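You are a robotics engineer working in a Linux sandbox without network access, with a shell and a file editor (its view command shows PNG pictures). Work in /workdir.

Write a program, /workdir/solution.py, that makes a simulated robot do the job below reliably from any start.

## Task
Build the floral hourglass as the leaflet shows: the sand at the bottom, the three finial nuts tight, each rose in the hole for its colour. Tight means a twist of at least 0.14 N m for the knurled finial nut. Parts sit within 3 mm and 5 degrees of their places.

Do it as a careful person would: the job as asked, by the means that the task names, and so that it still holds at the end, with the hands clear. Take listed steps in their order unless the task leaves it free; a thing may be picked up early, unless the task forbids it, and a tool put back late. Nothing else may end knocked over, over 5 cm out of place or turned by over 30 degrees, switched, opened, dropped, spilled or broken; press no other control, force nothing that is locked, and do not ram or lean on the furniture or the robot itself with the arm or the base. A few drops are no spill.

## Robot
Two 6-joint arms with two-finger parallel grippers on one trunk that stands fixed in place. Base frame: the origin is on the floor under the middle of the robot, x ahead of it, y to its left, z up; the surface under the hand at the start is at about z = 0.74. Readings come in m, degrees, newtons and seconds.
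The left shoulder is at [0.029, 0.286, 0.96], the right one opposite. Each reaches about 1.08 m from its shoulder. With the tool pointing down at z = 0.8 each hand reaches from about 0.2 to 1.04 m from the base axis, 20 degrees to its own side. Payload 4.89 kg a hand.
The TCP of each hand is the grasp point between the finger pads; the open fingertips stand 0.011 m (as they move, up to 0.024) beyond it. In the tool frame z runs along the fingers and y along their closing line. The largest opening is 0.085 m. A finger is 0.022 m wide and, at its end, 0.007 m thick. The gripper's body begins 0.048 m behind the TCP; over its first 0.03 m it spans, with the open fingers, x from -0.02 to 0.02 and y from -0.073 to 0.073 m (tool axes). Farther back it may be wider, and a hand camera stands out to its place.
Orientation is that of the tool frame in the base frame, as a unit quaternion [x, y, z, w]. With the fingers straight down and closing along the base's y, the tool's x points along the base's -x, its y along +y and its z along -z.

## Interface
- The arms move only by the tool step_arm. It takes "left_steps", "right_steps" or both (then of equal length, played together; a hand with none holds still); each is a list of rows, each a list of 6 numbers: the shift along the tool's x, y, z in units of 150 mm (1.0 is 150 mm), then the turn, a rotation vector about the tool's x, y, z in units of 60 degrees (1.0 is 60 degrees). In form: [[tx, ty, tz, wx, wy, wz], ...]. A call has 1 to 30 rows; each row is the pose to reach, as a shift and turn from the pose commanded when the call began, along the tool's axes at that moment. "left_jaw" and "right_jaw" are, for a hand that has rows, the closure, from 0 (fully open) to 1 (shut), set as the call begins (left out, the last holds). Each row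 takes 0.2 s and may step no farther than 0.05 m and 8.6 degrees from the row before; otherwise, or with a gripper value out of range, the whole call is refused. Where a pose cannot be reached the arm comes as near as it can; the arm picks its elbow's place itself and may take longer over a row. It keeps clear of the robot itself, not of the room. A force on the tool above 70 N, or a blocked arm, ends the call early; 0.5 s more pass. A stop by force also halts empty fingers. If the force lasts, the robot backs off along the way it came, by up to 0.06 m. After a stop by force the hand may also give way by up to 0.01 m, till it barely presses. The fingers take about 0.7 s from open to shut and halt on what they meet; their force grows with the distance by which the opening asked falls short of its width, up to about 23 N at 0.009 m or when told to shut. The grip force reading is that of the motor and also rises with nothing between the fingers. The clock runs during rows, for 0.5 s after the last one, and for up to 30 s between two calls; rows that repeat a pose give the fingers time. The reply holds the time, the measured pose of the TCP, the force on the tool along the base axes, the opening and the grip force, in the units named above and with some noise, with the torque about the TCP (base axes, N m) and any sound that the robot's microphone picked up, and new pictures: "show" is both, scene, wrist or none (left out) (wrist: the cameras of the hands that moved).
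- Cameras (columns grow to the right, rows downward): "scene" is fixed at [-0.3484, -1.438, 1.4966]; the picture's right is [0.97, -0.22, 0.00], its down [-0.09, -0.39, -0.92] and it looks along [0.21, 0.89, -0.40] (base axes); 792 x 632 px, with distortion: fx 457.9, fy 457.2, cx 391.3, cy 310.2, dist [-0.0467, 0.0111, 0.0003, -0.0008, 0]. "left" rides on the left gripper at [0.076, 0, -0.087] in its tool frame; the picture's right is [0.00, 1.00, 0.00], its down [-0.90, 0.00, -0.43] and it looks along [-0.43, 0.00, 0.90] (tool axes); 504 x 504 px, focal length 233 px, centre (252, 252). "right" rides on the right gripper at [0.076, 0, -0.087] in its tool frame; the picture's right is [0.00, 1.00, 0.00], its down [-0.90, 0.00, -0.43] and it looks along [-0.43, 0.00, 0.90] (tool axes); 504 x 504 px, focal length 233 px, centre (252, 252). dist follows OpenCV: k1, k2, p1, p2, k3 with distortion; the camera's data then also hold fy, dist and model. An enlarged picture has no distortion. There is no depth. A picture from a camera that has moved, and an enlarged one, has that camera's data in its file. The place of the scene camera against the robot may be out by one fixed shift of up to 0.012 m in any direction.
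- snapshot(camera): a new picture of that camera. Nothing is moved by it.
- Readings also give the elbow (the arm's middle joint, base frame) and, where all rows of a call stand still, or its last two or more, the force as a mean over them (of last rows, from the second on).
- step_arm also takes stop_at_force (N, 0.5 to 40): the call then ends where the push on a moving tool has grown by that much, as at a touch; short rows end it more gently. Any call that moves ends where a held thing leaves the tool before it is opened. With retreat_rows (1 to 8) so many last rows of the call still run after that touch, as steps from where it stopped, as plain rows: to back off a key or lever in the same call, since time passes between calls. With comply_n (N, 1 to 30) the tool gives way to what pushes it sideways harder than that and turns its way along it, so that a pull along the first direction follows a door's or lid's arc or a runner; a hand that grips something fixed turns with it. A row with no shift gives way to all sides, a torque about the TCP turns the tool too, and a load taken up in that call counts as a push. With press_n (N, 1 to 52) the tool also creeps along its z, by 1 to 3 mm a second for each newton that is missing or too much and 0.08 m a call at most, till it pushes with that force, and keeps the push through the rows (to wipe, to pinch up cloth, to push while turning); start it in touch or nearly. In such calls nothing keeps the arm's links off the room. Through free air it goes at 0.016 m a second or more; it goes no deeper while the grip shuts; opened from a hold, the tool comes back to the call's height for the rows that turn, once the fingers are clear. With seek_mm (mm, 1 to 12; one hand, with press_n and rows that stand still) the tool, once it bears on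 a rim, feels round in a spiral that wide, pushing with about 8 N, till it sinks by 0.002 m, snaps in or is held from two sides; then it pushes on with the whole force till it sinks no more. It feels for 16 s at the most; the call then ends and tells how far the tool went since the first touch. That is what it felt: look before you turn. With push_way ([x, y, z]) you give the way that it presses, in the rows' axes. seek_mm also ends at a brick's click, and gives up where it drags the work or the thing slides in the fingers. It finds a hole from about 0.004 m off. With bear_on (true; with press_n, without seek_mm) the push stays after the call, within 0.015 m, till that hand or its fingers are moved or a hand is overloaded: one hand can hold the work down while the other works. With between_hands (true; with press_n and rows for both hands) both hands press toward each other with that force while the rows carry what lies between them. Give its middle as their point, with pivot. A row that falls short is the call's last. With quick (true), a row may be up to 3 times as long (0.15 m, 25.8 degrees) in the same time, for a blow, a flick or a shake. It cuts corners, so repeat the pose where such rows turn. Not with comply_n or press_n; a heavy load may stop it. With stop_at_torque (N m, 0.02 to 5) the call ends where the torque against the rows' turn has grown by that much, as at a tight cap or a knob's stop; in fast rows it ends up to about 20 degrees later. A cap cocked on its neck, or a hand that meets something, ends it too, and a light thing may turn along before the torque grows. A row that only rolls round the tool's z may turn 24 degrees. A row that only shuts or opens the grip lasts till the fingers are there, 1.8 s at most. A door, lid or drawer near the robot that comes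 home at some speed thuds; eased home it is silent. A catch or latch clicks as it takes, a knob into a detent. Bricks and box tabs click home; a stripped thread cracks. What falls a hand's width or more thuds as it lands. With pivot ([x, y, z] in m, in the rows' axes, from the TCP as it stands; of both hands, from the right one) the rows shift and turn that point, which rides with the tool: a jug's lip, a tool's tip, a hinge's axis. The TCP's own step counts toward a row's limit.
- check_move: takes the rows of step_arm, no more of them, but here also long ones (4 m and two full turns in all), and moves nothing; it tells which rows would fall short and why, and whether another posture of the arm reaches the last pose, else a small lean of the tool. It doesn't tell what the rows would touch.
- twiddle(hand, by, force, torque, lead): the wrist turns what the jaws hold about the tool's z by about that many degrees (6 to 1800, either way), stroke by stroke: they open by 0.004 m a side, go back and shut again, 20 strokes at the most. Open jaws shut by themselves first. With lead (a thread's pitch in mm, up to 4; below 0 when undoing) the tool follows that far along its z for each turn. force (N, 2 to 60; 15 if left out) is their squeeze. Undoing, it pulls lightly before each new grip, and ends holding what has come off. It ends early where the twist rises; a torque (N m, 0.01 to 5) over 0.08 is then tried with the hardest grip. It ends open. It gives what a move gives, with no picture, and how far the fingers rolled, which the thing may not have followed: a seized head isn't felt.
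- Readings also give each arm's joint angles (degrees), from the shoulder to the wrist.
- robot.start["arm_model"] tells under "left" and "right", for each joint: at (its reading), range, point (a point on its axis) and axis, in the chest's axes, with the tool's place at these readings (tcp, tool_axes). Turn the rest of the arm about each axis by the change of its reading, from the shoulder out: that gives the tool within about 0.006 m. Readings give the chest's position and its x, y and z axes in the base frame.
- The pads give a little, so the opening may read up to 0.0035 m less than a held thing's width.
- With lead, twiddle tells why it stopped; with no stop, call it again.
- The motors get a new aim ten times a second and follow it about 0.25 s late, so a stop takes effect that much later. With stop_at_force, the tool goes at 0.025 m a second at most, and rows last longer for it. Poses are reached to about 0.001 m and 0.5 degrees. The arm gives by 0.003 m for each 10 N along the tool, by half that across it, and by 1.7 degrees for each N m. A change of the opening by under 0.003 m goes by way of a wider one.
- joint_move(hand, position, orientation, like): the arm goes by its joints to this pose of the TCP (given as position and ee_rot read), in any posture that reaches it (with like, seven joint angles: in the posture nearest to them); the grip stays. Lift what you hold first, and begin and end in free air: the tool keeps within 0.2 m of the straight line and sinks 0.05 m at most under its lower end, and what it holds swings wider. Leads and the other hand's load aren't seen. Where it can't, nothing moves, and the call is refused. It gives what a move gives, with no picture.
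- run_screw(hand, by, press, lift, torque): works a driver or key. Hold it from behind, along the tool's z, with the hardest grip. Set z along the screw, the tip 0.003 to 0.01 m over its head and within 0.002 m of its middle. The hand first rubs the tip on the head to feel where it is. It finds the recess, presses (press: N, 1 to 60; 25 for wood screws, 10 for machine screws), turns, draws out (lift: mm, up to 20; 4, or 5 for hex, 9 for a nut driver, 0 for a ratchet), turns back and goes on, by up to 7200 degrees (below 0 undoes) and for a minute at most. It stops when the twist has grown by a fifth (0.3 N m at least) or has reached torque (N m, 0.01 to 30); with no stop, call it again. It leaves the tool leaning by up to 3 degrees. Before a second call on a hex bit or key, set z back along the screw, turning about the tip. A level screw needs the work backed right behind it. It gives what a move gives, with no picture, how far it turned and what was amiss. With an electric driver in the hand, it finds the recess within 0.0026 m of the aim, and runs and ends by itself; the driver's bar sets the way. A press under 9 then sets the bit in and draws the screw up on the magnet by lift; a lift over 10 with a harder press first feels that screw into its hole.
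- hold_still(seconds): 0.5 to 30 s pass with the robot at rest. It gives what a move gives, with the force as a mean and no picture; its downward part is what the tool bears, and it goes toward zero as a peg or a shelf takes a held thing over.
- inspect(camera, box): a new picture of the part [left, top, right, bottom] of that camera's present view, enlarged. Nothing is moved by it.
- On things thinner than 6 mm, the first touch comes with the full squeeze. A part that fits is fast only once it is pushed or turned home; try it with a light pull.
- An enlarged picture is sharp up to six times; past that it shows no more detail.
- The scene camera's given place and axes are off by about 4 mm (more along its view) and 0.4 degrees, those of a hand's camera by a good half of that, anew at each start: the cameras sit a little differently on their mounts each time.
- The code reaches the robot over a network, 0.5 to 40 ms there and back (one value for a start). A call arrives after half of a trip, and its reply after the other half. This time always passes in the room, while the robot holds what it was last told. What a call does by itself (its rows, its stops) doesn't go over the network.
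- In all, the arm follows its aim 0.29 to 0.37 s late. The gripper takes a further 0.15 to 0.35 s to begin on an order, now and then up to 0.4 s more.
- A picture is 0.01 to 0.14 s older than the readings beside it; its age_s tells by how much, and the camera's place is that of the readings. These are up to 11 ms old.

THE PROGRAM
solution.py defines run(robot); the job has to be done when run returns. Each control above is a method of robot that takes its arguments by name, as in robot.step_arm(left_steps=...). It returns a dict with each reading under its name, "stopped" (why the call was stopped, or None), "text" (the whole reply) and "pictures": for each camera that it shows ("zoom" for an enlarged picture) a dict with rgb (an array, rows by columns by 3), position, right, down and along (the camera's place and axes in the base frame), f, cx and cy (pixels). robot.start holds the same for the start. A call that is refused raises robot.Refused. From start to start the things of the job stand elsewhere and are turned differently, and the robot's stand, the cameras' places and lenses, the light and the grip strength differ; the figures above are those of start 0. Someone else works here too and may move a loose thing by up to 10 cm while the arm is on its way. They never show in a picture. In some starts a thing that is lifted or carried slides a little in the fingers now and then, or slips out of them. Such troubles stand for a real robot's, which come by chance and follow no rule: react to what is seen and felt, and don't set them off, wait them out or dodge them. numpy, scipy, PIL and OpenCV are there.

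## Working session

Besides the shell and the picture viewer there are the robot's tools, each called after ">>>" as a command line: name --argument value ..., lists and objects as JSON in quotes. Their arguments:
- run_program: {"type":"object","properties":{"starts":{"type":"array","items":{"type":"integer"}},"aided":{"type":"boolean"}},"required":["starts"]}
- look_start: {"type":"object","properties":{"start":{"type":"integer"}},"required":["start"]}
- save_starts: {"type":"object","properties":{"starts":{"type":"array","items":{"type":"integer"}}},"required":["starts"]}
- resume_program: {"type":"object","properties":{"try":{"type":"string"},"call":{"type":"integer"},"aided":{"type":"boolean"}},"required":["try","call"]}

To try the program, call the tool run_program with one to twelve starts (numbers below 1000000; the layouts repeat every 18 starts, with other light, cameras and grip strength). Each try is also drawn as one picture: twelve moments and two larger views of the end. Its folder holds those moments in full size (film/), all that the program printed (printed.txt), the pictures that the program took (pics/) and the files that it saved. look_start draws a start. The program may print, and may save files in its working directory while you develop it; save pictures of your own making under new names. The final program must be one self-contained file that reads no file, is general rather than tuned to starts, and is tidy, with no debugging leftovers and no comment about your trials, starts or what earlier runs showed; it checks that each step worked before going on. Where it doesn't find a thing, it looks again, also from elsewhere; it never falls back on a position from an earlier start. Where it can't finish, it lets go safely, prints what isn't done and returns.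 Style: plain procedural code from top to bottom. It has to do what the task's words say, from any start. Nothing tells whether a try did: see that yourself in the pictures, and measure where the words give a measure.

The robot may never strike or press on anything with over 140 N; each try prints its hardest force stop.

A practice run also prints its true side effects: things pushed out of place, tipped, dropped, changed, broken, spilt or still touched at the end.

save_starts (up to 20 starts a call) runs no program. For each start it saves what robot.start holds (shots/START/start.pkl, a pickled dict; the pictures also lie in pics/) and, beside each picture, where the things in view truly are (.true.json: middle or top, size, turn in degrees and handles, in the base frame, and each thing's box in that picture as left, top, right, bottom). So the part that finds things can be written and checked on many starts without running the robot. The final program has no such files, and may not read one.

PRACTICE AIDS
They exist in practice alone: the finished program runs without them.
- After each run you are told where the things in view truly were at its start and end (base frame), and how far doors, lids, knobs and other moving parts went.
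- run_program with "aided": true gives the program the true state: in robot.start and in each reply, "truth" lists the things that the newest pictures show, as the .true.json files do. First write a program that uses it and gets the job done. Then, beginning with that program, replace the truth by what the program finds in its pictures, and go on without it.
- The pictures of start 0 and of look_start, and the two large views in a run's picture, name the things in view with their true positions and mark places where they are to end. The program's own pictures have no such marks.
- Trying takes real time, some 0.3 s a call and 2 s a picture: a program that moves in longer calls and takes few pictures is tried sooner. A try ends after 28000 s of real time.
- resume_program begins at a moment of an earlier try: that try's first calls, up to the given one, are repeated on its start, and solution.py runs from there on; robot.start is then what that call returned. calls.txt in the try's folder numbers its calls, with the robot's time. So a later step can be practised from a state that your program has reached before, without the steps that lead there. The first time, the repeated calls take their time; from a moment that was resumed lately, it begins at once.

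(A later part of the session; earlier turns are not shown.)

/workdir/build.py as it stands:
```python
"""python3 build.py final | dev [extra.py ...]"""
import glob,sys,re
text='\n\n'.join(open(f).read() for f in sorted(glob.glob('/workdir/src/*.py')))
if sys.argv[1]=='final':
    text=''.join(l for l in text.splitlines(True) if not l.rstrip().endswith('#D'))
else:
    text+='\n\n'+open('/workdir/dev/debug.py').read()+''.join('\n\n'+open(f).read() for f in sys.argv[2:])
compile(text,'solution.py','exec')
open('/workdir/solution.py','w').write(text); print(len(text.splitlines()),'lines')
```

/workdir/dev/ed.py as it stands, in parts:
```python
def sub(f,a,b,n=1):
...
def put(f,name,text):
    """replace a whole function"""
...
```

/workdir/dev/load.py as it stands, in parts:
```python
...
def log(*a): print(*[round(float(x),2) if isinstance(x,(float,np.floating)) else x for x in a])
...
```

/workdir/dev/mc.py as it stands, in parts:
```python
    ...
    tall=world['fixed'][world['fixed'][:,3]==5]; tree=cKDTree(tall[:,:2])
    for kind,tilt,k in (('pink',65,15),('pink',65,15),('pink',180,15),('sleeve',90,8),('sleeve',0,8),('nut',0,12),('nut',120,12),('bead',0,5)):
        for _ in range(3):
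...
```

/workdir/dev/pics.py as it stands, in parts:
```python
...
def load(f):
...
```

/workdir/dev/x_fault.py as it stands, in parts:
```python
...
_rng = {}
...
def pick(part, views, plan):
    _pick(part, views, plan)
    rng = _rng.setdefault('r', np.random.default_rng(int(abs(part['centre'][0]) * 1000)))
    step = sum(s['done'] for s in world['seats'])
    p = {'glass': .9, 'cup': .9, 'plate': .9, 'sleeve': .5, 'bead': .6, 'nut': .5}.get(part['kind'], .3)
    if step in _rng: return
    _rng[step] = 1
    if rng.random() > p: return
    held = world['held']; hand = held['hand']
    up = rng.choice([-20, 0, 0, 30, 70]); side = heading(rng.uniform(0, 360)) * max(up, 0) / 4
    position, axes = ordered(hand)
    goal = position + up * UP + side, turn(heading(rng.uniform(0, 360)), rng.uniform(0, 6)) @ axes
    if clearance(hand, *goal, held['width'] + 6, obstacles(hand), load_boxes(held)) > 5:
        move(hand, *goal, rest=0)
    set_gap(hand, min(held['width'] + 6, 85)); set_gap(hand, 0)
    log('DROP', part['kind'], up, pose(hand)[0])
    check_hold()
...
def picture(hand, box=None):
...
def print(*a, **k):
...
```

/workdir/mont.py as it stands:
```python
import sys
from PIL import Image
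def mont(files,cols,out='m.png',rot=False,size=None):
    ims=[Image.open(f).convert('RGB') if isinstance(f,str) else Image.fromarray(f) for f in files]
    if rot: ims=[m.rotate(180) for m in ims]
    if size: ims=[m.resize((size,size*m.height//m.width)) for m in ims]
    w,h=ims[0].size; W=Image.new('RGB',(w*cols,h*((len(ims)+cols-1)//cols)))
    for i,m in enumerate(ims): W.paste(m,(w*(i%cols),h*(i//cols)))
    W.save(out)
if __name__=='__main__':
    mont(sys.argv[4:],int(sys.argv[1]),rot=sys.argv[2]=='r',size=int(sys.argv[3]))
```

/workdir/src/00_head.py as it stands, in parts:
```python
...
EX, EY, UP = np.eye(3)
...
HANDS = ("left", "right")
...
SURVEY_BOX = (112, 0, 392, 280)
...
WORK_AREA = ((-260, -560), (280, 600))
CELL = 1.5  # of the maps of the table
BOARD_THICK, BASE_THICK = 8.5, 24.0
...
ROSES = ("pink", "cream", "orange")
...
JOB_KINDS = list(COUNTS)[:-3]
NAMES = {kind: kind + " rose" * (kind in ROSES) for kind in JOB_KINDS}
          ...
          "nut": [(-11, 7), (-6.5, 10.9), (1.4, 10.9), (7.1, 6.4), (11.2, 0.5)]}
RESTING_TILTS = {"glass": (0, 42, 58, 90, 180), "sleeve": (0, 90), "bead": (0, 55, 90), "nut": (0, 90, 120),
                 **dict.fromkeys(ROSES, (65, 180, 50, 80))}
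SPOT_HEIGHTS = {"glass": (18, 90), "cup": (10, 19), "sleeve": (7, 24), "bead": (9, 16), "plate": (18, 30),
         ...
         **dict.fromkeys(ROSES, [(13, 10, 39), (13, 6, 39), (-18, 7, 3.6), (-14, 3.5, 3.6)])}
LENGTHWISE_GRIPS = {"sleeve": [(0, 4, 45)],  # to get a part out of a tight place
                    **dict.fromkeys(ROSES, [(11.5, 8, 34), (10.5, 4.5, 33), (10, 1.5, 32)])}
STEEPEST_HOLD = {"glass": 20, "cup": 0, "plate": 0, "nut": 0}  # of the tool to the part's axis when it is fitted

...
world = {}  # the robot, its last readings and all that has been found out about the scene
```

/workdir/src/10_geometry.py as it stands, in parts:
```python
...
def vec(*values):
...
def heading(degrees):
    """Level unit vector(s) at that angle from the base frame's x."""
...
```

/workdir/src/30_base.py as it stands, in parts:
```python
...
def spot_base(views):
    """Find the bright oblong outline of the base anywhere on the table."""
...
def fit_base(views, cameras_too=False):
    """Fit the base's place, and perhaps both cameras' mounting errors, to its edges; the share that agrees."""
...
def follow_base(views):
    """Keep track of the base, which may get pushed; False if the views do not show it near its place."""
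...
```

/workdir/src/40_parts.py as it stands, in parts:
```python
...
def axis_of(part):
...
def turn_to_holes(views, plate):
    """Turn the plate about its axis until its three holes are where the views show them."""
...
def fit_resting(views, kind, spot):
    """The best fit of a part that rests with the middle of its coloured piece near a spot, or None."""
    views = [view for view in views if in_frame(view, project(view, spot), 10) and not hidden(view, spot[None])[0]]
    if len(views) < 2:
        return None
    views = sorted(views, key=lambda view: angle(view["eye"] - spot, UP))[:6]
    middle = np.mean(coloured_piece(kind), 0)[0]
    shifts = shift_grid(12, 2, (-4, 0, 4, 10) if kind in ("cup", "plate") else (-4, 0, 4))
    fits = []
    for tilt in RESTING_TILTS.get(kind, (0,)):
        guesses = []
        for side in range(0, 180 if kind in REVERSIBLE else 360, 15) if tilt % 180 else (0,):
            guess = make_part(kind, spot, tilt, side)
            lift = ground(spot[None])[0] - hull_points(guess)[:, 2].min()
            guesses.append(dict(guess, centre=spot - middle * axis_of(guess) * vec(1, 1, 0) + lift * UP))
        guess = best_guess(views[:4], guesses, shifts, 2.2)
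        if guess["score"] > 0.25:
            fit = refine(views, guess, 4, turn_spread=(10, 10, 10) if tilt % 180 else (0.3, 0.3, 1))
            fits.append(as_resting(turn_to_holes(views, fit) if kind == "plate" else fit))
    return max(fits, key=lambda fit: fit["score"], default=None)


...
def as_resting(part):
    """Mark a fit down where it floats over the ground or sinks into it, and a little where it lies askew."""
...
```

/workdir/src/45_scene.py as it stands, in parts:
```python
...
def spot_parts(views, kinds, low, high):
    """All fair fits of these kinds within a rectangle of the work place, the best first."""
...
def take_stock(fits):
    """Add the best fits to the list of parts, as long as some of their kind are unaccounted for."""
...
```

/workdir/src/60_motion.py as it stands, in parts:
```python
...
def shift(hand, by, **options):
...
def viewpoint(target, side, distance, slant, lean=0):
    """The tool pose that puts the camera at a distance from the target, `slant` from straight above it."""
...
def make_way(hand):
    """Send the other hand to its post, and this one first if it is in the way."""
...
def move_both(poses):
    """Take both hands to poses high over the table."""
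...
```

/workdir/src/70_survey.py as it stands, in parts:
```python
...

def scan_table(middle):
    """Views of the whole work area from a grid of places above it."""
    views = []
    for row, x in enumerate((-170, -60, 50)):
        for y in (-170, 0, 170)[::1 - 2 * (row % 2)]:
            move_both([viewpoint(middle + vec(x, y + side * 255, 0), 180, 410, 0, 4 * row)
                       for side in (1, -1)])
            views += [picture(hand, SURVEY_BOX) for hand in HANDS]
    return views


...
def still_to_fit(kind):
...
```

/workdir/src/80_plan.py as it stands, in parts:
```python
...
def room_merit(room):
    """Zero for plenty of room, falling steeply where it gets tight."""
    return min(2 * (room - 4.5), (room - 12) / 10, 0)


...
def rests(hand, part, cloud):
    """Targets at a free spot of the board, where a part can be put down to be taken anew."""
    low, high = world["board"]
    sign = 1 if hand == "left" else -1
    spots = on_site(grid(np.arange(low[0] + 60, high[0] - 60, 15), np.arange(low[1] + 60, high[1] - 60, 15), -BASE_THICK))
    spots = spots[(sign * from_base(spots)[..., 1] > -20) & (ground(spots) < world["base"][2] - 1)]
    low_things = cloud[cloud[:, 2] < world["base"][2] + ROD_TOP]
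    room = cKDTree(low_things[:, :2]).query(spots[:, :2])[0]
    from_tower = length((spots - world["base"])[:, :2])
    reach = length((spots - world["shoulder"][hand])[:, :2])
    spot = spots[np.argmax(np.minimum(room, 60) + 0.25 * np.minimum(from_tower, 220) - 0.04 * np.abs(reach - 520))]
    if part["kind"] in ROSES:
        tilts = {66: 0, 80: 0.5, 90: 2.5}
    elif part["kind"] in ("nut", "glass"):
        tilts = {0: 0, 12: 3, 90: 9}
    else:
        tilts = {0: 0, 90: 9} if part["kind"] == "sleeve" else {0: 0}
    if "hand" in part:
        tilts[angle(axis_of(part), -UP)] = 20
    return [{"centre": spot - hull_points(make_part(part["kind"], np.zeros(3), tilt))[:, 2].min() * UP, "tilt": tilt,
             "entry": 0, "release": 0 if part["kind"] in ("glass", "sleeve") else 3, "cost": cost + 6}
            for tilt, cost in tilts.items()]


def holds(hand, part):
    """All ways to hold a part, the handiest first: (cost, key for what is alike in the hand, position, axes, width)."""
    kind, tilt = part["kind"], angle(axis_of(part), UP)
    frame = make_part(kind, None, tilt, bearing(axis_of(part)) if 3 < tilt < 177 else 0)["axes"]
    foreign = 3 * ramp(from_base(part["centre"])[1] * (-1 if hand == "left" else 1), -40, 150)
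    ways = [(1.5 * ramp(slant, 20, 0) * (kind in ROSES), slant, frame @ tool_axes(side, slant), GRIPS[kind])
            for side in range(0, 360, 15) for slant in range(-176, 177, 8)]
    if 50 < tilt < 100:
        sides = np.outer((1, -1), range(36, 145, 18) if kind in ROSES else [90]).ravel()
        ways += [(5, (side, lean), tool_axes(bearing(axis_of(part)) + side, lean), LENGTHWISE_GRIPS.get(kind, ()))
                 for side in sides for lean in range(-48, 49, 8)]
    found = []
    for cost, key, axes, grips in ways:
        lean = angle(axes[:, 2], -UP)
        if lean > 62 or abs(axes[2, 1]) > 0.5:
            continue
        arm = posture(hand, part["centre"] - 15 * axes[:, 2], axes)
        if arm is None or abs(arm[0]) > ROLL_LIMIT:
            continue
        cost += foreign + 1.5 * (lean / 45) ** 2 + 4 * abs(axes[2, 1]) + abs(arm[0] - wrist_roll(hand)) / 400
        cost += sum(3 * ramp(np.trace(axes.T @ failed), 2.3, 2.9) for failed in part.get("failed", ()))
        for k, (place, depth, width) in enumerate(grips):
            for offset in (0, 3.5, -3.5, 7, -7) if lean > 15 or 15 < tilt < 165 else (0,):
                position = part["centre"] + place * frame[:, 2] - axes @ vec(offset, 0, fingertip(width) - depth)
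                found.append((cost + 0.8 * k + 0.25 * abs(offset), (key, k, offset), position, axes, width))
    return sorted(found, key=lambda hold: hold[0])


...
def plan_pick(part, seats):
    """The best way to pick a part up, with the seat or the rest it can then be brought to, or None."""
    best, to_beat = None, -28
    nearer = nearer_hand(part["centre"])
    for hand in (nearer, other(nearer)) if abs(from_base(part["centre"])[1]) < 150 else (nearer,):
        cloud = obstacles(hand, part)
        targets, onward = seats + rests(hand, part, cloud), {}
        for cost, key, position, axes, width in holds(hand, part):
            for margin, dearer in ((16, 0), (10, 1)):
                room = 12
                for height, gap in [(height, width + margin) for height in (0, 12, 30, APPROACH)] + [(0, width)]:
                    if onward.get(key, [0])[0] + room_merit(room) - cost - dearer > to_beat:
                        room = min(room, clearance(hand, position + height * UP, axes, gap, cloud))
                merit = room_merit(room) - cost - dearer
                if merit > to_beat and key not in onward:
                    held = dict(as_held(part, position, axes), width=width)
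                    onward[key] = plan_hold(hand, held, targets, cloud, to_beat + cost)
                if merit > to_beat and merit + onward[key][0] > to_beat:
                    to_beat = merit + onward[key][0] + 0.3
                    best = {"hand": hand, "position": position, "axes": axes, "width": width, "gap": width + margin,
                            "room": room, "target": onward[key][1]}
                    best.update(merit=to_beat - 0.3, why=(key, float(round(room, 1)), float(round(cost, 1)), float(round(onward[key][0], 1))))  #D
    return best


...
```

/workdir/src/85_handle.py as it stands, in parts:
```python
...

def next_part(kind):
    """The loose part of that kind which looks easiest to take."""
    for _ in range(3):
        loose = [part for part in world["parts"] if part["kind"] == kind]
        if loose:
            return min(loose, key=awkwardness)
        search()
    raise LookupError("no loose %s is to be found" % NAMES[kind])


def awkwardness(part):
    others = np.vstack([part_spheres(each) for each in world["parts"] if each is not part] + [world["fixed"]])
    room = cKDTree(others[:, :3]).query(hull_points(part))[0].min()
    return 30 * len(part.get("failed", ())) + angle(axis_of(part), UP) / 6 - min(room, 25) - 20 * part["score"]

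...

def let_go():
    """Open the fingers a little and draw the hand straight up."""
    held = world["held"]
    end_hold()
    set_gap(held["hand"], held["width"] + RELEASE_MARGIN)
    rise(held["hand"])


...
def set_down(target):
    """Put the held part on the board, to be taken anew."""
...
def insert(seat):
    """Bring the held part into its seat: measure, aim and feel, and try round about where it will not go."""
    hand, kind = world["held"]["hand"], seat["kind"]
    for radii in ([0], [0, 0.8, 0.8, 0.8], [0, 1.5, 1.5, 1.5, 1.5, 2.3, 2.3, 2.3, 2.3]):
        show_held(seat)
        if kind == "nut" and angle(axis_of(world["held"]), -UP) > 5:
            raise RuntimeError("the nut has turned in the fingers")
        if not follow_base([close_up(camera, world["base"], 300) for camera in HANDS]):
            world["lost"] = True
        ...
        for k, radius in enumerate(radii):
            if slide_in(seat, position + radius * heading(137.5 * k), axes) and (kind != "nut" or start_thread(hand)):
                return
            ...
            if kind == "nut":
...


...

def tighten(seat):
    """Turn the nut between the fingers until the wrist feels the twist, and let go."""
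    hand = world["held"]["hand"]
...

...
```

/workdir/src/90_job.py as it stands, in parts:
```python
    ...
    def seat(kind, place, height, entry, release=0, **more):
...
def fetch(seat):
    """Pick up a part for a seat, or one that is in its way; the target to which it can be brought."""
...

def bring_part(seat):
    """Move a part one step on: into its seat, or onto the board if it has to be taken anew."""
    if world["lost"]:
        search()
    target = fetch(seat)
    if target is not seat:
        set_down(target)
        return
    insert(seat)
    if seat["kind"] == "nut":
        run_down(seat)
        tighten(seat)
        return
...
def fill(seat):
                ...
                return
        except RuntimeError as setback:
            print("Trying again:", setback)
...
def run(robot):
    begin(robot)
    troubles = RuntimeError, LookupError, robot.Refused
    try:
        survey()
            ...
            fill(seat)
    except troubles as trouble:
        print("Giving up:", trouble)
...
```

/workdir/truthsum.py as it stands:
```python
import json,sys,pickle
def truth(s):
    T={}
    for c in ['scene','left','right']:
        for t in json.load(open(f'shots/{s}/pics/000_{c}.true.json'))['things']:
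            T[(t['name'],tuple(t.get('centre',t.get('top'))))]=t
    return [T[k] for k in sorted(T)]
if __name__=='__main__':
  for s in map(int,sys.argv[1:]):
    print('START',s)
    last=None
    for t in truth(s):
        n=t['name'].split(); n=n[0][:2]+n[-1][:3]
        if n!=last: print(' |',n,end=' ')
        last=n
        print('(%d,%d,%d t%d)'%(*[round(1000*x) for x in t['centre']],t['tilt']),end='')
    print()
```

>>> run_program --starts '[0,1,2,3,4,5,6,7]' --aided true

```text
start 0: the program ran to its end; ended at 2267 s after 1553 calls; force stops 0; side effects: hg rose4 on the floor; picture: runs/021_start0/film.png
truly, at the start (base frame, m): sand glass middle [0.853, 0.035, 0.786], turned 133.0 degrees; brass top cup middle [0.733, -0.25, 0.764], turned -90.0 degrees; fluted pillar sleeve middle [0.526, 0.169, 0.771], turned 177.0 degrees; fluted pillar sleeve middle [0.505, 0.27, 0.771], turned -62.0 degrees; large pearl bead middle [0.477, 0.045, 0.748], turned 52.0 degrees; fluted pillar sleeve middle [0.478, 0.162, 0.762], turned -20.0 degrees; fluted pillar sleeve middle [0.669, 0.141, 0.771], turned -13.0 degrees; large pearl bead middle [0.616, 0.392, 0.748], turned 71.0 degrees; fluted pillar sleeve middle [0.833, 0.118, 0.762], turned -72.0 degrees; fluted pillar sleeve middle [0.506, 0.402, 0.762], turned -80.0 degrees; large pearl bead middle [0.477, 0.11, 0.748], turned -132.0 degrees; marble top plate middle [0.718, 0.265, 0.775], turned -90.0 degrees; pink silk rose head middle [0.658, -0.393, 0.76], turned 40.0 degrees; cream silk rose head middle [0.768, -0.142, 0.761], turned -123.0 degrees; pink silk rose head middle [0.587, -0.462, 0.757], turned -178.0 degrees; cream silk rose head middle [0.8, -0.419, 0.756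], turned -70.0 degrees
truly, at the end (base frame, m): sand glass middle [0.678, -0.05, 0.825], turned 93.0 degrees; fluted pillar sleeve middle [0.656, -0.012, 0.857], turned 145.0 degrees; fluted pillar sleeve middle [0.656, -0.088, 0.857], turned 175.0 degrees; large pearl bead middle [0.656, -0.012, 0.826], turned -15.0 degrees; fluted pillar sleeve middle [0.722, -0.051, 0.857], turned -24.0 degrees; fluted pillar sleeve middle [0.656, -0.088, 0.795], turned 53.0 degrees; large pearl bead middle [0.722, -0.05, 0.826], turned 42.0 degrees; fluted pillar sleeve middle [0.722, -0.05, 0.795], turned -67.0 degrees; fluted pillar sleeve middle [0.656, -0.012, 0.795], turned -144.0 degrees; large pearl bead middle [0.655, -0.088, 0.826], turned 40.0 degrees; marble top plate middle [0.677, -0.05, 0.894], turned -90.0 degrees; pink silk rose head middle [0.695, 0.055, 0.777], turned 14.0 degrees; cream silk rose head middle [0.648, 0.034, 0.777], turned 104.0 degrees; pink silk rose head middle [0.647, -0.135, 0.777], turned -64.0 degrees; cream silk rose head middle [0.696, -0.155, 0.777], turned -45.0 degrees; knurled finial nut middle [0.656, -0.088, 0.897], turned 76.0 degrees
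Giving up: no loose orange rose is to be found
Not fitted: orange rose

start 1: the program ran to its end; ended at 725 s after 536 calls; force stops 0; side effects: hg pearl1 on the floor; picture: runs/021_start1/film.png
truly, at the start (base frame, m): sand glass middle [0.845, 0.139, 0.791], turned -91.0 degrees; brass top cup middle [0.733, -0.25, 0.764], turned -90.0 degrees; fluted pillar sleeve middle [0.479, 0.34, 0.762], turned 13.0 degrees; fluted pillar sleeve middle [0.644, 0.168, 0.771], turned 84.0 degrees; large pearl bead middle [0.512, 0.101, 0.757], turned 75.0 degrees; fluted pillar sleeve middle [0.468, 0.247, 0.762], turned -63.0 degrees; fluted pillar sleeve middle [0.583, 0.062, 0.771], turned -152.0 degrees; large pearl bead middle [0.467, 0.049, 0.748], turned 33.0 degrees; fluted pillar sleeve middle [0.573, 0.153, 0.771], turned -45.0 degrees; fluted pillar sleeve middle [0.462, 0.185, 0.762], turned 52.0 degrees; large pearl bead middle [0.484, -0.005, 0.748], turned -6.0 degrees; marble top plate middle [0.718, 0.265, 0.775], turned -90.0 degrees; pink silk rose head middle [0.749, -0.418, 0.773], turned 46.0 degrees; cream silk rose head middle [0.624, -0.373, 0.76], turned 95.0 degrees; pink silk rose head middle [0.548, -0.435, 0.76], turned -36.0 degrees; cream silk rose head middle [0.708, -0.479, 0.752], turned -84.0 degrees
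truly, at the end (base frame, m): sand glass middle [0.678, -0.05, 0.825], turned -95.0 degrees; brass top cup middle [0.677, -0.05, 0.875], turned -90.0 degrees; fluted pillar sleeve middle [0.479, 0.34, 0.762], turned 13.0 degrees; fluted pillar sleeve middle [0.656, -0.088, 0.795], turned 106.0 degrees; large pearl bead middle [0.722, -0.05, 0.826], turned 67.0 degrees; fluted pillar sleeve middle [0.468, 0.247, 0.762], turned -63.0 degrees; fluted pillar sleeve middle [0.656, -0.012, 0.795], turned 118.0 degrees; large pearl bead middle [0.353, 0.024, 0.01], turned -134.0 degrees; fluted pillar sleeve middle [0.573, 0.153, 0.771], turned -45.0 degrees; fluted pillar sleeve middle [0.722, -0.05, 0.795], turned 67.0 degrees; large pearl bead middle [0.656, -0.012, 0.826], turned -32.0 degrees; marble top plate middle [0.718, 0.265, 0.775], turned -90.0 degrees; pink silk rose head middle [0.749, -0.418, 0.773], turned 46.0 degrees; cream silk rose head middle [0.624, -0.373, 0.76], turned 95.0 degrees; pink silk rose head middle [0.548, -0.435, 0.76], turned -36.0 degrees; cream silk rose head middle [0.708, -0.479, 0.752], turned -84.0 degrees
Giving up: no loose bead is to be found
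Not fitted: bead, sleeve, sleeve, sleeve, plate, nut, nut, nut, pink rose, cream rose, cream rose, pink rose, orange rose

start 2: the program ran to its end; ended at 2109 s after 1390 calls; force stops 0; side effects: none; picture: runs/021_start2/film.png
truly, at the start (base frame, m): sand glass middle [0.851, 0.033, 0.794], turned -155.0 degrees; brass top cup middle [0.733, -0.25, 0.764], turned -90.0 degrees; fluted pillar sleeve middle [0.7, 0.382, 0.762], turned -149.0 degrees; fluted pillar sleeve middle [0.643, 0.122, 0.771], turned -110.0 degrees; large pearl bead middle [0.462, 0.237, 0.748], turned -27.0 degrees; fluted pillar sleeve middle [0.539, 0.011, 0.771], turned -77.0 degrees; fluted pillar sleeve middle [0.626, 0.386, 0.762], turned -20.0 degrees; large pearl bead middle [0.485, 0.322, 0.748], turned 65.0 degrees; fluted pillar sleeve middle [0.483, 0.192, 0.762], turned 60.0 degrees; fluted pillar sleeve middle [0.712, 0.156, 0.771], turned -134.0 degrees; large pearl bead middle [0.547, -0.034, 0.757], turned 151.0 degrees; marble top plate middle [0.718, 0.265, 0.775], turned -90.0 degrees; pink silk rose head middle [0.742, -0.346, 0.76], turned -35.0 degrees; cream silk rose head middle [0.489, -0.087, 0.751], turned -102.0 degrees; pink silk rose head middle [0.465, -0.342, 0.75], turned -40.0 degrees; cream silk rose head middle [0.642, -0.471, 0.756], turned -134.0 degrees
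truly, at the end (base frame, m): sand glass middle [0.679, -0.05, 0.825], turned -157.0 degrees; fluted pillar sleeve middle [0.656, -0.088, 0.857], turned 38.0 degrees; fluted pillar sleeve middle [0.721, -0.05, 0.857], turned 22.0 degrees; large pearl bead middle [0.722, -0.05, 0.826], turned 152.0 degrees; fluted pillar sleeve middle [0.657, -0.012, 0.857], turned -173.0 degrees; fluted pillar sleeve middle [0.656, -0.012, 0.795], turned -38.0 degrees; large pearl bead middle [0.656, -0.088, 0.826], turned -178.0 degrees; fluted pillar sleeve middle [0.656, -0.088, 0.795], turned 142.0 degrees; fluted pillar sleeve middle [0.722, -0.05, 0.795], turned -114.0 degrees; large pearl bead middle [0.656, -0.012, 0.826], turned -65.0 degrees; marble top plate middle [0.677, -0.049, 0.894], turned -90.0 degrees; pink silk rose head middle [0.648, -0.134, 0.777], turned -53.0 degrees; cream silk rose head middle [0.696, -0.156, 0.777], turned -105.0 degrees; pink silk rose head middle [0.696, 0.055, 0.777], turned 92.0 degrees; cream silk rose head middle [0.647, 0.035, 0.777], turned -87.0 degrees; orange silk rose head middle [0.677, -0.05, 0.912], turned -145.0 degrees
The hourglass is built.

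start 3: the program ran to its end; ended at 308 s after 223 calls; force stops 0; side effects: none; picture: runs/021_start3/film.png
truly, at the start (base frame, m): sand glass middle [0.58, 0.147, 0.801], turned -172.0 degrees; brass top cup middle [0.533, -0.25, 0.764], turned -90.0 degrees; fluted pillar sleeve middle [0.318, 0.159, 0.771], turned 107.0 degrees; fluted pillar sleeve middle [0.332, 0.225, 0.771], turned 25.0 degrees; large pearl bead middle [0.581, 0.057, 0.757], turned -151.0 degrees; fluted pillar sleeve middle [0.285, 0.302, 0.762], turned 60.0 degrees; fluted pillar sleeve middle [0.36, 0.353, 0.771], turned 160.0 degrees; large pearl bead middle [0.279, -0.13, 0.748], turned -75.0 degrees; fluted pillar sleeve middle [0.439, 0.442, 0.762], turned 158.0 degrees; fluted pillar sleeve middle [0.368, -0.009, 0.771], turned -114.0 degrees; large pearl bead middle [0.329, -0.291, 0.757], turned -3.0 degrees; marble top plate middle [0.518, 0.265, 0.775], turned -90.0 degrees; pink silk rose head middle [0.379, -0.049, 0.76], turned -178.0 degrees; cream silk rose head middle [0.404, -0.275, 0.761], turned -73.0 degrees; pink silk rose head middle [0.573, -0.332, 0.76], turned 91.0 degrees; cream silk rose head middle [0.506, -0.512, 0.752], turned 15.0 degrees
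truly, at the end (base frame, m): sand glass middle [0.923, 0.225, 0.765], turned -4.0 degrees; brass top cup middle [0.533, -0.25, 0.764], turned -90.0 degrees; fluted pillar sleeve middle [0.318, 0.159, 0.771], turned 107.0 degrees; fluted pillar sleeve middle [0.332, 0.225, 0.771], turned 25.0 degrees; large pearl bead middle [0.581, 0.057, 0.757], turned -152.0 degrees; fluted pillar sleeve middle [0.285, 0.302, 0.762], turned 60.0 degrees; fluted pillar sleeve middle [0.36, 0.353, 0.771], turned 159.0 degrees; large pearl bead middle [0.279, -0.13, 0.748], turned -75.0 degrees; fluted pillar sleeve middle [0.439, 0.442, 0.762], turned 158.0 degrees; fluted pillar sleeve middle [0.368, -0.009, 0.771], turned -114.0 degrees; large pearl bead middle [0.329, -0.291, 0.757], turned -3.0 degrees; marble top plate middle [0.518, 0.265, 0.775], turned -88.0 degrees; pink silk rose head middle [0.379, -0.049, 0.76], turned -178.0 degrees; cream silk rose head middle [0.404, -0.275, 0.761], turned -73.0 degrees; pink silk rose head middle [0.573, -0.332, 0.76], turned 91.0 degrees; cream silk rose head middle [0.506, -0.512, 0.752], turned 15.0 degrees
Giving up: no loose glass is to be found
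Not fitted: glass, cup, sleeve, sleeve, sleeve, bead, bead, bead, sleeve, sleeve, sleeve, plate, nut, nut, nut, pink rose, cream rose, cream rose, pink rose, orange rose

start 4: the program ran to its end; ended at 2230 s after 1453 calls; force stops 0; side effects: none; picture: runs/021_start4/film.png
truly, at the start (base frame, m): sand glass middle [0.617, 0.154, 0.801], turned -179.0 degrees; brass top cup middle [0.733, -0.25, 0.764], turned -90.0 degrees; fluted pillar sleeve middle [0.574, 0.283, 0.771], turned -56.0 degrees; fluted pillar sleeve middle [0.588, 0.027, 0.771], turned 100.0 degrees; large pearl bead middle [0.835, 0.312, 0.748], turned -95.0 degrees; fluted pillar sleeve middle [0.474, 0.116, 0.746], turned 100.0 degrees; fluted pillar sleeve middle [0.81, 0.01, 0.762], turned 107.0 degrees; large pearl bead middle [0.677, 0.179, 0.757], turned 139.0 degrees; fluted pillar sleeve middle [0.584, 0.093, 0.771], turned 165.0 degrees; fluted pillar sleeve middle [0.55, 0.048, 0.771], turned 67.0 degrees; large pearl bead middle [0.515, -0.264, 0.757], turned 42.0 degrees; marble top plate middle [0.718, 0.265, 0.775], turned -90.0 degrees; pink silk rose head middle [0.51, -0.47, 0.752], turned -84.0 degrees; cream silk rose head middle [0.801, -0.151, 0.756], turned -54.0 degrees; pink silk rose head middle [0.725, -0.4, 0.76], turned -57.0 degrees; cream silk rose head middle [0.801, -0.365, 0.756], turned -39.0 degrees
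truly, at the end (base frame, m): sand glass middle [0.679, -0.049, 0.825], turned -45.0 degrees; fluted pillar sleeve middle [0.723, -0.049, 0.795], turned -64.0 degrees; fluted pillar sleeve middle [0.657, -0.087, 0.795], turned -14.0 degrees; large pearl bead middle [0.722, -0.048, 0.826], turned -100.0 degrees; fluted pillar sleeve middle [0.656, -0.088, 0.857], turned 98.0 degrees; fluted pillar sleeve middle [0.657, -0.011, 0.857], turned 49.0 degrees; large pearl bead middle [0.656, -0.011, 0.826], turned 178.0 degrees; fluted pillar sleeve middle [0.656, -0.011, 0.795], turned -88.0 degrees; fluted pillar sleeve middle [0.722, -0.049, 0.857], turned 71.0 degrees; large pearl bead middle [0.656, -0.087, 0.826], turned 59.0 degrees; marble top plate middle [0.679, -0.049, 0.894], turned -90.0 degrees; pink silk rose head middle [0.696, 0.057, 0.777], turned -5.0 degrees; cream silk rose head middle [0.648, 0.037, 0.777], turned -91.0 degrees; pink silk rose head middle [0.648, -0.134, 0.777], turned -5.0 degrees; cream silk rose head middle [0.696, -0.154, 0.777], turned -153.0 degrees; orange silk rose head middle [0.679, -0.049, 0.912], turned 96.0 degrees
The hourglass is built.

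start 5: the program ran to its end; ended at 698 s after 526 calls; force stops 0; side effects: hg pearl0 on the floor; picture: runs/021_start5/film.png
truly, at the start (base frame, m): sand glass middle [0.849, 0.112, 0.795], turned -155.0 degrees; brass top cup middle [0.733, -0.25, 0.764], turned -90.0 degrees; fluted pillar sleeve middle [0.668, 0.379, 0.762], turned 107.0 degrees; fluted pillar sleeve middle [0.589, 0.053, 0.771], turned 15.0 degrees; large pearl bead middle [0.461, -0.146, 0.748], turned -128.0 degrees; fluted pillar sleeve middle [0.558, 0.386, 0.762], turned 65.0 degrees; fluted pillar sleeve middle [0.503, 0.156, 0.771], turned -64.0 degrees; large pearl bead middle [0.878, 0.193, 0.748], turned -88.0 degrees; fluted pillar sleeve middle [0.504, 0.092, 0.771], turned 55.0 degrees; fluted pillar sleeve middle [0.466, 0.363, 0.762], turned 121.0 degrees; large pearl bead middle [0.511, 0.308, 0.757], turned -66.0 degrees; marble top plate middle [0.718, 0.265, 0.775], turned -90.0 degrees; pink silk rose head middle [0.892, -0.36, 0.751], turned -119.0 degrees; cream silk rose head middle [0.471, -0.434, 0.764], turned 75.0 degrees; pink silk rose head middle [0.521, -0.298, 0.761], turned -172.0 degrees; cream silk rose head middle [0.81, -0.106, 0.751], turned 143.0 degrees
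truly, at the end (base frame, m): sand glass middle [0.678, -0.05, 0.825], turned 141.0 degrees; brass top cup middle [0.678, -0.05, 0.875], turned -87.0 degrees; fluted pillar sleeve middle [0.668, 0.379, 0.762], turned 86.0 degrees; fluted pillar sleeve middle [0.722, -0.05, 0.795], turned 46.0 degrees; fluted pillar sleeve middle [0.656, -0.013, 0.795], turned 43.0 degrees; fluted pillar sleeve middle [0.503, 0.156, 0.771], turned -64.0 degrees; large pearl bead middle [0.722, -0.05, 0.826], turned -72.0 degrees; fluted pillar sleeve middle [0.504, 0.092, 0.771], turned 55.0 degrees; fluted pillar sleeve middle [0.656, -0.088, 0.795], turned 173.0 degrees; large pearl bead middle [0.656, -0.012, 0.826], turned -108.0 degrees; marble top plate middle [0.718, 0.265, 0.775], turned -90.0 degrees; pink silk rose head middle [0.892, -0.36, 0.751], turned -119.0 degrees; cream silk rose head middle [0.471, -0.434, 0.764], turned 75.0 degrees; pink silk rose head middle [0.522, -0.298, 0.761], turned -174.0 degrees; cream silk rose head middle [0.81, -0.106, 0.751], turned 143.0 degrees; orange silk rose head middle [0.621, -0.284, 0.76], turned 158.0 degrees
Giving up: no loose bead is to be found
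Not fitted: bead, sleeve, sleeve, sleeve, plate, nut, nut, nut, pink rose, cream rose, cream rose, pink rose, orange rose

start 6: the program ran to its end; ended at 2050 s after 1351 calls; force stops 0; side effects: none; picture: runs/021_start6/film.png
truly, at the start (base frame, m): sand glass middle [0.759, 0.161, 0.801], turned -13.0 degrees; brass top cup middle [0.733, -0.25, 0.764], turned -90.0 degrees; fluted pillar sleeve middle [0.78, 0.099, 0.771], turned -157.0 degrees; fluted pillar sleeve middle [0.827, 0.162, 0.762], turned 88.0 degrees; large pearl bead middle [0.774, -0.088, 0.757], turned -19.0 degrees; fluted pillar sleeve middle [0.677, 0.18, 0.771], turned -126.0 degrees; fluted pillar sleeve middle [0.819, 0.018, 0.762], turned -110.0 degrees; large pearl bead middle [0.585, 0.2, 0.757], turned -120.0 degrees; fluted pillar sleeve middle [0.473, 0.322, 0.746], turned 89.0 degrees; fluted pillar sleeve middle [0.716, 0.389, 0.762], turned 158.0 degrees; large pearl bead middle [0.484, 0.101, 0.748], turned 85.0 degrees; marble top plate middle [0.718, 0.265, 0.775], turned -90.0 degrees; pink silk rose head middle [0.578, -0.486, 0.751], turned 145.0 degrees; cream silk rose head middle [0.571, -0.414, 0.76], turned -61.0 degrees; pink silk rose head middle [0.776, -0.352, 0.76], turned 56.0 degrees; cream silk rose head middle [0.811, -0.512, 0.751], turned -124.0 degrees
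truly, at the end (base frame, m): sand glass middle [0.678, -0.051, 0.825], turned -86.0 degrees; fluted pillar sleeve middle [0.722, -0.051, 0.857], turned -158.0 degrees; fluted pillar sleeve middle [0.657, -0.012, 0.857], turned -172.0 degrees; large pearl bead middle [0.722, -0.051, 0.826], turned -45.0 degrees; fluted pillar sleeve middle [0.656, -0.012, 0.795], turned 169.0 degrees; fluted pillar sleeve middle [0.656, -0.089, 0.795], turned -58.0 degrees; large pearl bead middle [0.656, -0.013, 0.826], turned -34.0 degrees; fluted pillar sleeve middle [0.656, -0.088, 0.857], turned -129.0 degrees; fluted pillar sleeve middle [0.723, -0.051, 0.795], turned -9.0 degrees; large pearl bead middle [0.656, -0.089, 0.826], turned 122.0 degrees; marble top plate middle [0.678, -0.05, 0.894], turned -90.0 degrees; pink silk rose head middle [0.697, 0.054, 0.777], turned -24.0 degrees; cream silk rose head middle [0.696, -0.156, 0.777], turned 76.0 degrees; pink silk rose head middle [0.648, -0.136, 0.777], turned -15.0 degrees; cream silk rose head middle [0.649, 0.034, 0.777], turned -32.0 degrees; orange silk rose head middle [0.678, -0.05, 0.912], turned 111.0 degrees
The hourglass is built.

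start 7: the program ran to its end; ended at 2141 s after 1446 calls; force stops 0; side effects: none; picture: runs/021_start7/film.png
truly, at the start (base frame, m): sand glass middle [0.847, 0.011, 0.801], turned -175.0 degrees; brass top cup middle [0.783, -0.25, 0.764], turned -90.0 degrees; fluted pillar sleeve middle [0.515, 0.088, 0.762], turned 60.0 degrees; fluted pillar sleeve middle [0.694, 0.118, 0.771], turned 169.0 degrees; large pearl bead middle [0.699, 0.358, 0.757], turned -99.0 degrees; fluted pillar sleeve middle [0.627, 0.088, 0.771], turned 86.0 degrees; fluted pillar sleeve middle [0.872, 0.26, 0.746], turned 74.0 degrees; large pearl bead middle [0.536, 0.237, 0.748], turned 15.0 degrees; fluted pillar sleeve middle [0.628, 0.255, 0.771], turned -36.0 degrees; fluted pillar sleeve middle [0.646, 0.163, 0.771], turned 5.0 degrees; large pearl bead middle [0.55, 0.309, 0.757], turned -9.0 degrees; marble top plate middle [0.768, 0.265, 0.775], turned -90.0 degrees; pink silk rose head middle [0.642, -0.336, 0.76], turned -175.0 degrees; cream silk rose head middle [0.686, -0.445, 0.761], turned 80.0 degrees; pink silk rose head middle [0.579, -0.299, 0.773], turned -130.0 degrees; cream silk rose head middle [0.681, -0.508, 0.752], turned 115.0 degrees
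truly, at the end (base frame, m): sand glass middle [0.727, -0.052, 0.825], turned 83.0 degrees; fluted pillar sleeve middle [0.706, -0.014, 0.857], turned -37.0 degrees; fluted pillar sleeve middle [0.772, -0.051, 0.795], turned -126.0 degrees; large pearl bead middle [0.772, -0.051, 0.826], turned 150.0 degrees; fluted pillar sleeve middle [0.706, -0.013, 0.795], turned -160.0 degrees; fluted pillar sleeve middle [0.706, -0.089, 0.857], turned -83.0 degrees; large pearl bead middle [0.705, -0.014, 0.826], turned -43.0 degrees; fluted pillar sleeve middle [0.772, -0.051, 0.857], turned 161.0 degrees; fluted pillar sleeve middle [0.706, -0.09, 0.795], turned 106.0 degrees; large pearl bead middle [0.706, -0.09, 0.826], turned 169.0 degrees; marble top plate middle [0.728, -0.051, 0.894], turned -90.0 degrees; pink silk rose head middle [0.746, 0.053, 0.777], turned -30.0 degrees; cream silk rose head middle [0.746, -0.157, 0.777], turned 81.0 degrees; pink silk rose head middle [0.698, -0.137, 0.777], turned -61.0 degrees; cream silk rose head middle [0.698, 0.033, 0.777], turned 178.0 degrees; orange silk rose head middle [0.727, -0.051, 0.912], turned -179.0 degrees
The hourglass is built.
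```

```bash
cd /workdir; python3 dev/sum.py 021_start0 | tail -3 | cut -c1-400; for s in 1 5 3; do python3 dev/sum.py 021_start$s | tail -2| cut -c1-400; done; grep -h DROP runs/021_start0/log.txt | tail -1; grep -h "DROP bead" runs/021_start[15]/log.txt; cat runs/021*/log.txt | grep DROP | awk '{print $3}' | sort | uniq -c; python3 dev/sum.py 021_start0 021_start2 021_start4 021_start6 021_start7 | grep "SETB\|==\|ASID\|NO:\|SEA.*SEA" | cut -c1-400
```

```text
1970 cream [t78 .69 r-14S] [t65 .79 r-3] h976 b9(0.5,0.3,0.1) . F0 s15 
2046 pink [t78 .89 r-3] h657 b9 . F-0 s98 
2089 orang [t180 .82 r-12S] SETB: orange rose has moved [t180 .00 SETB:se is not where it was SEA b9(-0.2,-0.5,-0.1) [t180 .82 r-12S] DROP30 SET SEA b9 SEA b9(-0.2,-0.5,-0.1) SEA b9(-0.3,-0.4,-0.2) SEA b9 GIVE:ost recent call last): F2@1416 end 2266.8       e [ 1.2
 507 bead [t0 .92 l-1] DROP30 SET SEA b8 [t0 .93 l-1] h685 b9 . . s67 
 605 bead SEA b8 SEA b8 SEA b8 GIVE:ost recent call last): F1@503 end  725.0       e [-1. 
 545 bead [t0 .92 l-1] h785 b9 . . s66 
 579 bead SEA b8 SEA b8 SEA b8 GIVE:ost recent call last): F1@493 end  698.5       e [-0.2
== 021_start3
  54 glass [t0 .86 l-1] DROP0 SET SEA b8 [t59 .22 SETB:ss is not where it was SEA b9 SEA b9 SEA b8 SEA b9 GIVE:ost recent call last): F2@178 end  307.9       e [ 1.9
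2159.3 DROP orange 30 [ 548.6 -339.3  857. ]
 423.7 DROP bead 30 [458.1  49.5 850.6]
 527.7 DROP bead 30 [479.8 -10.1 852.2]
 472.0 DROP bead -20 [ 461.4 -144.7  800.6]
     12 bead
      4 cream
      6 cup
      7 glass
      7 nut
      3 orange
      2 pink
      5 plate
     24 sleeve
== 021_start0
 743 bead [t57 .79 ASID:2.6 t0/62 s0.70) -5.59 [t0 .82 l-6S] DROP-20 SET SEA b8 [t90 .78 ASID:.7 t0/-75 s0.84) -0.49 [t0 .82 l-6S] [t90 .76 l-24S] SETB:mething above the bead SEA b8 [t57 .84 l-7] h67 b9 F77 h667 b9 . . s65 
2089 orang [t180 .82 r-12S] SETB: orange rose has moved [t180 .00 SETB:se is not where it was SEA b9(-0.2,-0.5,-0.1) [t180 .82 r-12S] DROP30 SET SEA b9 SEA b9(-0.2,-0.5,-0.1) SEA b9(-0.3,-0.4,-0.2) SEA b9 GIVE:ost recent call last): F2@1416 end 2266.8       e [ 1.2
== 021_start2
 669 bead [t0 .89 l-2] DROP-20 SET SEA b8 SEA b8 [t70 .82 l-11S] [t0 .94 l-1] h76 b9 . . s26 
== 021_start4
 208 cup [t0 .90 r-1] DROP70 SET SEA b9 [t0 .50 r-1] SETB:fingers missed the cup [t0 .03 SETB:up is not where it was SEA b9 [t0 .53 r-1] h(0,-0,0|17)85 b9 . F-1 s88 
== 021_start6
  53 glass [t0 .87 l-1] DROP70 SET SEA b9 [t90 .85 l-11S] [t13 .00 SETB:ss is not where it was SEA b9 [t0 .88 l-1] h88 b9 . F-1 s76 
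== 021_start7
 203 cup [t0 .92 r-1] DROP30 SET SEA b9 [t0 .41 r-1] SETB:the cup has moved [t0 .45 r-1] h(-0,0,1|20)77 b9 . F-1 s88 
 744 bead [t85 .82 l-16] h(4,0,1|6)905 b9 SETB:the bead as it is held [t0 .94 l-1] h86 b9 . . s15 
 918 sleev [t93 .87 l-14] SETB:thing above the sleeve SEA b9 [t92 .89 l-14] h(3,0,-1|1)684 b9 . F50(0,2) F-0 s98 
```

```bash
cd /workdir && export OMP_NUM_THREADS=1 OPENBLAS_NUM_THREADS=1 && cat > /tmp/e2.py <<'EOF'
exec(open('/workdir/dev/ed.py').read())
sub('00','''"nut": (0, 90, 120),
                 **dict''','''"nut": (0, 90, 120),
                 "cup": (0, 18), "plate": (0, 11), **dict''')
sub('40','''            fits.append(as_resting(turn_to_holes(views, fit) if kind == "plate" else fit))
''','''            if tilt % 180 == 0 or abs(axis_of(fit)[2]) < 0.995:
                fits.append(as_resting(turn_to_holes(views, fit) if kind == "plate" else fit))
''')
put('70','scan_table','''
def scan_table(middle, rows=3):
    """Views of the work area from a grid of places above it; more rows see farther back."""
    views = []
    for row in range(rows):
        for y in (-170, 0, 170)[::1 - 2 * (row % 2)]:
            move_both([viewpoint(middle + vec(ROW_SPACING * row - 170, y + side * 255, 0), 180, 410, 0, 4 * row)
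                       for side in (1, -1)])
            views += [picture(hand, SURVEY_BOX) for hand in HANDS]
    return views
''')
put('70','search','''
def search(more_rows=0):
    """Look over the table again, from other places, for the base and all the parts that are still loose."""
    log("SEARCH", more_rows)  #D
    world.update(searches=world["searches"] + 1, lost=False)
    for hand in HANDS:
        make_way(hand)
    views = scan_table(world["site"] + 40 * heading(GOLDEN_ANGLE * world["searches"]) - 30 * EY, 3 + more_rows)
    if not follow_base(views) and spot_base(views):
        fit_base(views)
    world["parts"] = [part for part in world["parts"] if part["kind"] not in JOB_KINDS]
    kinds, (low, high) = [kind for kind in JOB_KINDS if still_to_fit(kind)], WORK_AREA
    take_stock(spot_parts(views, kinds, low, high + vec(ROW_SPACING * more_rows, 0)))
''')
put('85','next_part','''
def next_part(kind):
    """The loose part of that kind which looks easiest to take; if none is known, it is sought ever farther off."""
    for more_rows in (0, 1, 2, 2):
        if not loose_parts(kind):
            search(more_rows)
    if not loose_parts(kind):
        raise LookupError("no loose %s is to be found" % NAMES[kind])
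    return min(loose_parts(kind), key=awkwardness)


def loose_parts(kind):
    return [part for part in world["parts"] if part["kind"] == kind]
''')
sub('85','heading(137.5 * k)','heading(GOLDEN_ANGLE * k)')
sub('00','CUBE = ','GOLDEN_ANGLE = 137.5  # spreads one try after another evenly round a circle\nCUBE = ')
sub('00','CELL = 1.5','ROW_SPACING = 110.0  # of the places from which the table is seen\nCELL = 1.5')
EOF
python3 /tmp/e2.py; cat > /tmp/t.py <<'EOF'
exec(open('/workdir/dev/load.py').read())
for r in sorted(glob.glob('/workdir/runs/02[01]*')):
    f=open(r+'/views.pkl','rb')
    while True:
        x=pickle.load(f)
        if x[0]=='world': break
    w=x[2]; F=w['fixed']; k=F[:,2].argmax(); print(r[-7:],w['site'][:1],F[k,:3].round(),end=' | ')
EOF
python3 /tmp/t.py; echo; sed -i 's/best, to_beat = None, -28/best, to_beat = None, -36/' src/80*; sed "s/(('pink',65,15),('pink',65,15),('pink',180,15),('sleeve',90,8),('sleeve',0,8),('nut',0,12),('nut',120,12),('bead',0,5))/(('sleeve',90,8),('nut',120,12),('bead',70,5))/" dev/mc.py > /tmp/mc.py; python3 /tmp/mc.py 020_start54 020_start62 020_start63 020_start71
```

```text
start54 [677.75] [ 983. -225.  943.] | start56 [678.54] [ 977. -296.  947.] | start62 [578.04] [ 862. -151.  954.] | start63 [777.76] [1079. -235.  946.] | start64 [477.8] [ 763. -296.  953.] | start65 [677.81] [ 983. -184.  941.] | start66 [678.36] [ 984. -124.  943.] | start68 [677.82] [ 988. -235.  945.] | start69 [678.27] [ 981. -257.  944.] | start70 [677.83] [976. 256. 951.] | start71 [628.25] [ 931. -156.  944.] | _start0 [678.04] [986.  59. 943.] | _start1 [677.93] [970. 249. 952.] | _start2 [678.02] [ 972. -287.  951.] | _start3 [478.44] [781.  93. 947.] | _start4 [678.09] [ 969. -189.  956.] | _start5 [677.75] [979. 118. 946.] | _start6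 [677.86] [969. 108. 951.] | _start7 [727.57] [1009.  -28.  956.] | 
('sleeve', 90) 8:3.3(15s) 3:-0.7 5:-0.7 19:4.5 3:4.5 14:4.5 19:4.3 9:-1.8 14:0.9 9:4.2 10:-0.2 4:-3.7
('nut', 120) 6:-5.8 20:3.7 12:X 19:-0.3(16s) 12:3.7 8:-1.7(12s) 12:-3.8 10:4.1 7:-0.6 16:4.3 11:3.3 18:0.5
('bead', 70) 9:X 14:-0.7 3:X 14:-2.8 17:-3.9(11s) 15:-0.4 13:X 17:-0.3 11:-6.4 17:0.9 8:X 19:X
```

```bash
cd /workdir && export OMP_NUM_THREADS=1 OPENBLAS_NUM_THREADS=1 && cat > /tmp/e3.py <<'EOF'
exec(open('/workdir/dev/ed.py').read())
sub('00','''LENGTHWISE_GRIPS = {"sleeve": [(0, 4, 45)],  # to get a part out of a tight place
''','''# Such ways that only serve to get a lying part out of a tight place.
LENGTHWISE_GRIPS = {"sleeve": [(0, 4, 45)], "bead": [(0, 4, 20.6)], "nut": [(0, 4, 23)],
''')
sub('80','if 50 < tilt < 100:','if 40 < tilt < 130:')
sub('80','range(36, 145, 18) if kind in ROSES else [90]','[90] if kind == "sleeve" else range(36, 145, 18)')
sub('80','''    if part["kind"] in ROSES:
        tilts = {66: 0, 80: 0.5, 90: 2.5}
    elif part["kind"] in ("nut", "glass"):
        tilts = {0: 0, 12: 3, 90: 9}
    else:
        tilts = {0: 0, 90: 9} if part["kind"] == "sleeve" else {0: 0}
''','''    tilts = dict(PUT_DOWN_COSTS.get(part["kind"], {0: 0}))
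''')
sub('00','''STEEPEST_HOLD =''','''# The tilts at which a part can be put down, and how much worse each is than the best.
PUT_DOWN_COSTS = {"sleeve": {0: 0, 90: 9}, "bead": {0: 0, 55: 6, 90: 9}, "nut": {0: 0, 12: 3, 90: 9},
                  "glass": {0: 0, 12: 3, 90: 9}, **dict.fromkeys(ROSES, {66: 0, 80: 0.5, 90: 2.5})}
STEEPEST_HOLD =''')
EOF
python3 /tmp/e3.py; python3 /tmp/mc.py 020_start54 020_start62 020_start63 020_start71
```

```text
('sleeve', 90) 8:3.3(13s) 3:-0.7 5:-0.7 19:4.5 3:4.5 14:4.5 19:4.3 9:-1.8 14:0.9 9:4.2 10:-0.2 4:-3.7
('nut', 120) 6:5.0 20:3.7 12:3.1 19:4.9(21s) 12:3.7 8:4.4 12:-3.8(12s) 10:4.1 7:-0.6 16:4.3 11:3.3 18:5.3
('bead', 70) 9:6.7(14s) 14:6.1 3:0.2 14:4.7(14s) 17:5.8(14s) 15:4.1 13:5.1 17:5.6 11:4.3(11s) 17:4.4 8:2.7 19:3.8
```

```bash
cd /workdir && cat > /tmp/e4.py <<'EOF'
exec(open('/workdir/dev/ed.py').read())
sub('80','return min(2 * (room - 4.5), (room - 12) / 10, 0)','return min(2 * (room - 4.5), (room - 12) / 10, 0) if room > -2 else -99')
sub('85','''    """Turn the nut between the fingers until the wrist feels the twist, and let go."""''','''    """Turn the nut between the fingers until the wrist feels the twist."""''')
sub('85','''            break
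    let_go()


def reach_nut''','''            break


def drive_home(seat):
    """Screw a nut tight or push a rose right in, and let go whatever comes of it."""
    try:
        if seat["kind"] == "nut":
            run_down(seat)
            tighten(seat)
        elif seat["kind"] in ROSES:
            shift(world["held"]["hand"], -4 * UP, step=1, stop_at_force=7)
    finally:
        let_go()


def reach_nut''')
put('90','bring_part','''
def bring_part(seat):
    """Move a part one step on: into its seat, or onto the board if it has to be taken anew."""
    if world["lost"]:
        search()
    target = fetch(seat)
    if target is seat:
        insert(seat)
        drive_home(seat)
    else:
        set_down(target)
''')
sub('90','''                tighten(seat)
''','''                drive_home(seat)
''')
sub('90','except RuntimeError as setback:','except (RuntimeError, world["robot"].Refused) as setback:')
sub('90','''    troubles = RuntimeError, LookupError, robot.Refused
''','')
sub('90','except troubles as','except Exception as',0)
EOF
python3 /tmp/e4.py
sed -i "s/{'glass': .9, 'cup': .9, 'plate': .9, 'sleeve': .5, 'bead': .6, 'nut': .5}.get(part\['kind'\], .3)/{'glass': 1, 'cup': 1, 'plate': 1, 'sleeve': .2, 'bead': .5 * (part['centre'][2] > 753), 'nut': .6}.get(part['kind'], .4)/" dev/x_fault.py
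cat >> dev/x_fault.py <<'EOF'
_run_down = run_down
def run_down(seat):
    if 'r' in _rng and not seat.get('cut') and _rng['r'].random() < .4:
        seat['cut'] = 1
        raise RuntimeError('CUT')
    _run_down(seat)
EOF
python3 build.py dev dev/x_fault.py; sed -n '/^def fill/,$p' src/90*
```

```text
2051 lines
def fill(seat):
    """Go on until a part of the right kind is seen in the seat, and is tight if it is a nut."""
    log("STEP", seat["kind"], seat["centre"])  #D
    dump("step")  #D
    world["left_at"] = None
    for _ in range(16):
        try:
            free_hands()
            is_over_seat = world["left_at"] is not None and length((world["left_at"] - seat["centre"])[:2]) < 10
            if not (is_over_seat and is_seated(seat)):
                world["left_at"] = None
                bring_part(seat)
            elif seat.get("loose"):
                reach_nut(seat)
                drive_home(seat)
            else:
                seat["done"] = True
                return
        except (RuntimeError, world["robot"].Refused) as setback:
            print("Trying again:", setback)
            log("SETBACK", setback)  #D
    raise LookupError("the %s could not be fitted" % NAMES[seat["kind"]])


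def run(robot):
    begin(robot)
    try:
        survey()
        choose()  #D
        for seat in world["seats"]:
            if seat.get("skip"): continue  #D
            fill(seat)
    except Exception as trouble:
        print("Giving up:", trouble)
        log("GIVEUP", __import__("traceback").format_exc())  #D
    try:
        if "board" in world:
            free_hands()
            for hand in HANDS:
                make_way(hand)
    except Exception as trouble:
        print("The hands are not parked:", trouble)
    missing = [NAMES[seat["kind"]] for seat in world["seats"] if not seat["done"]]
    print("Not fitted: " + ", ".join(missing) if missing else "The hourglass is built.")
```

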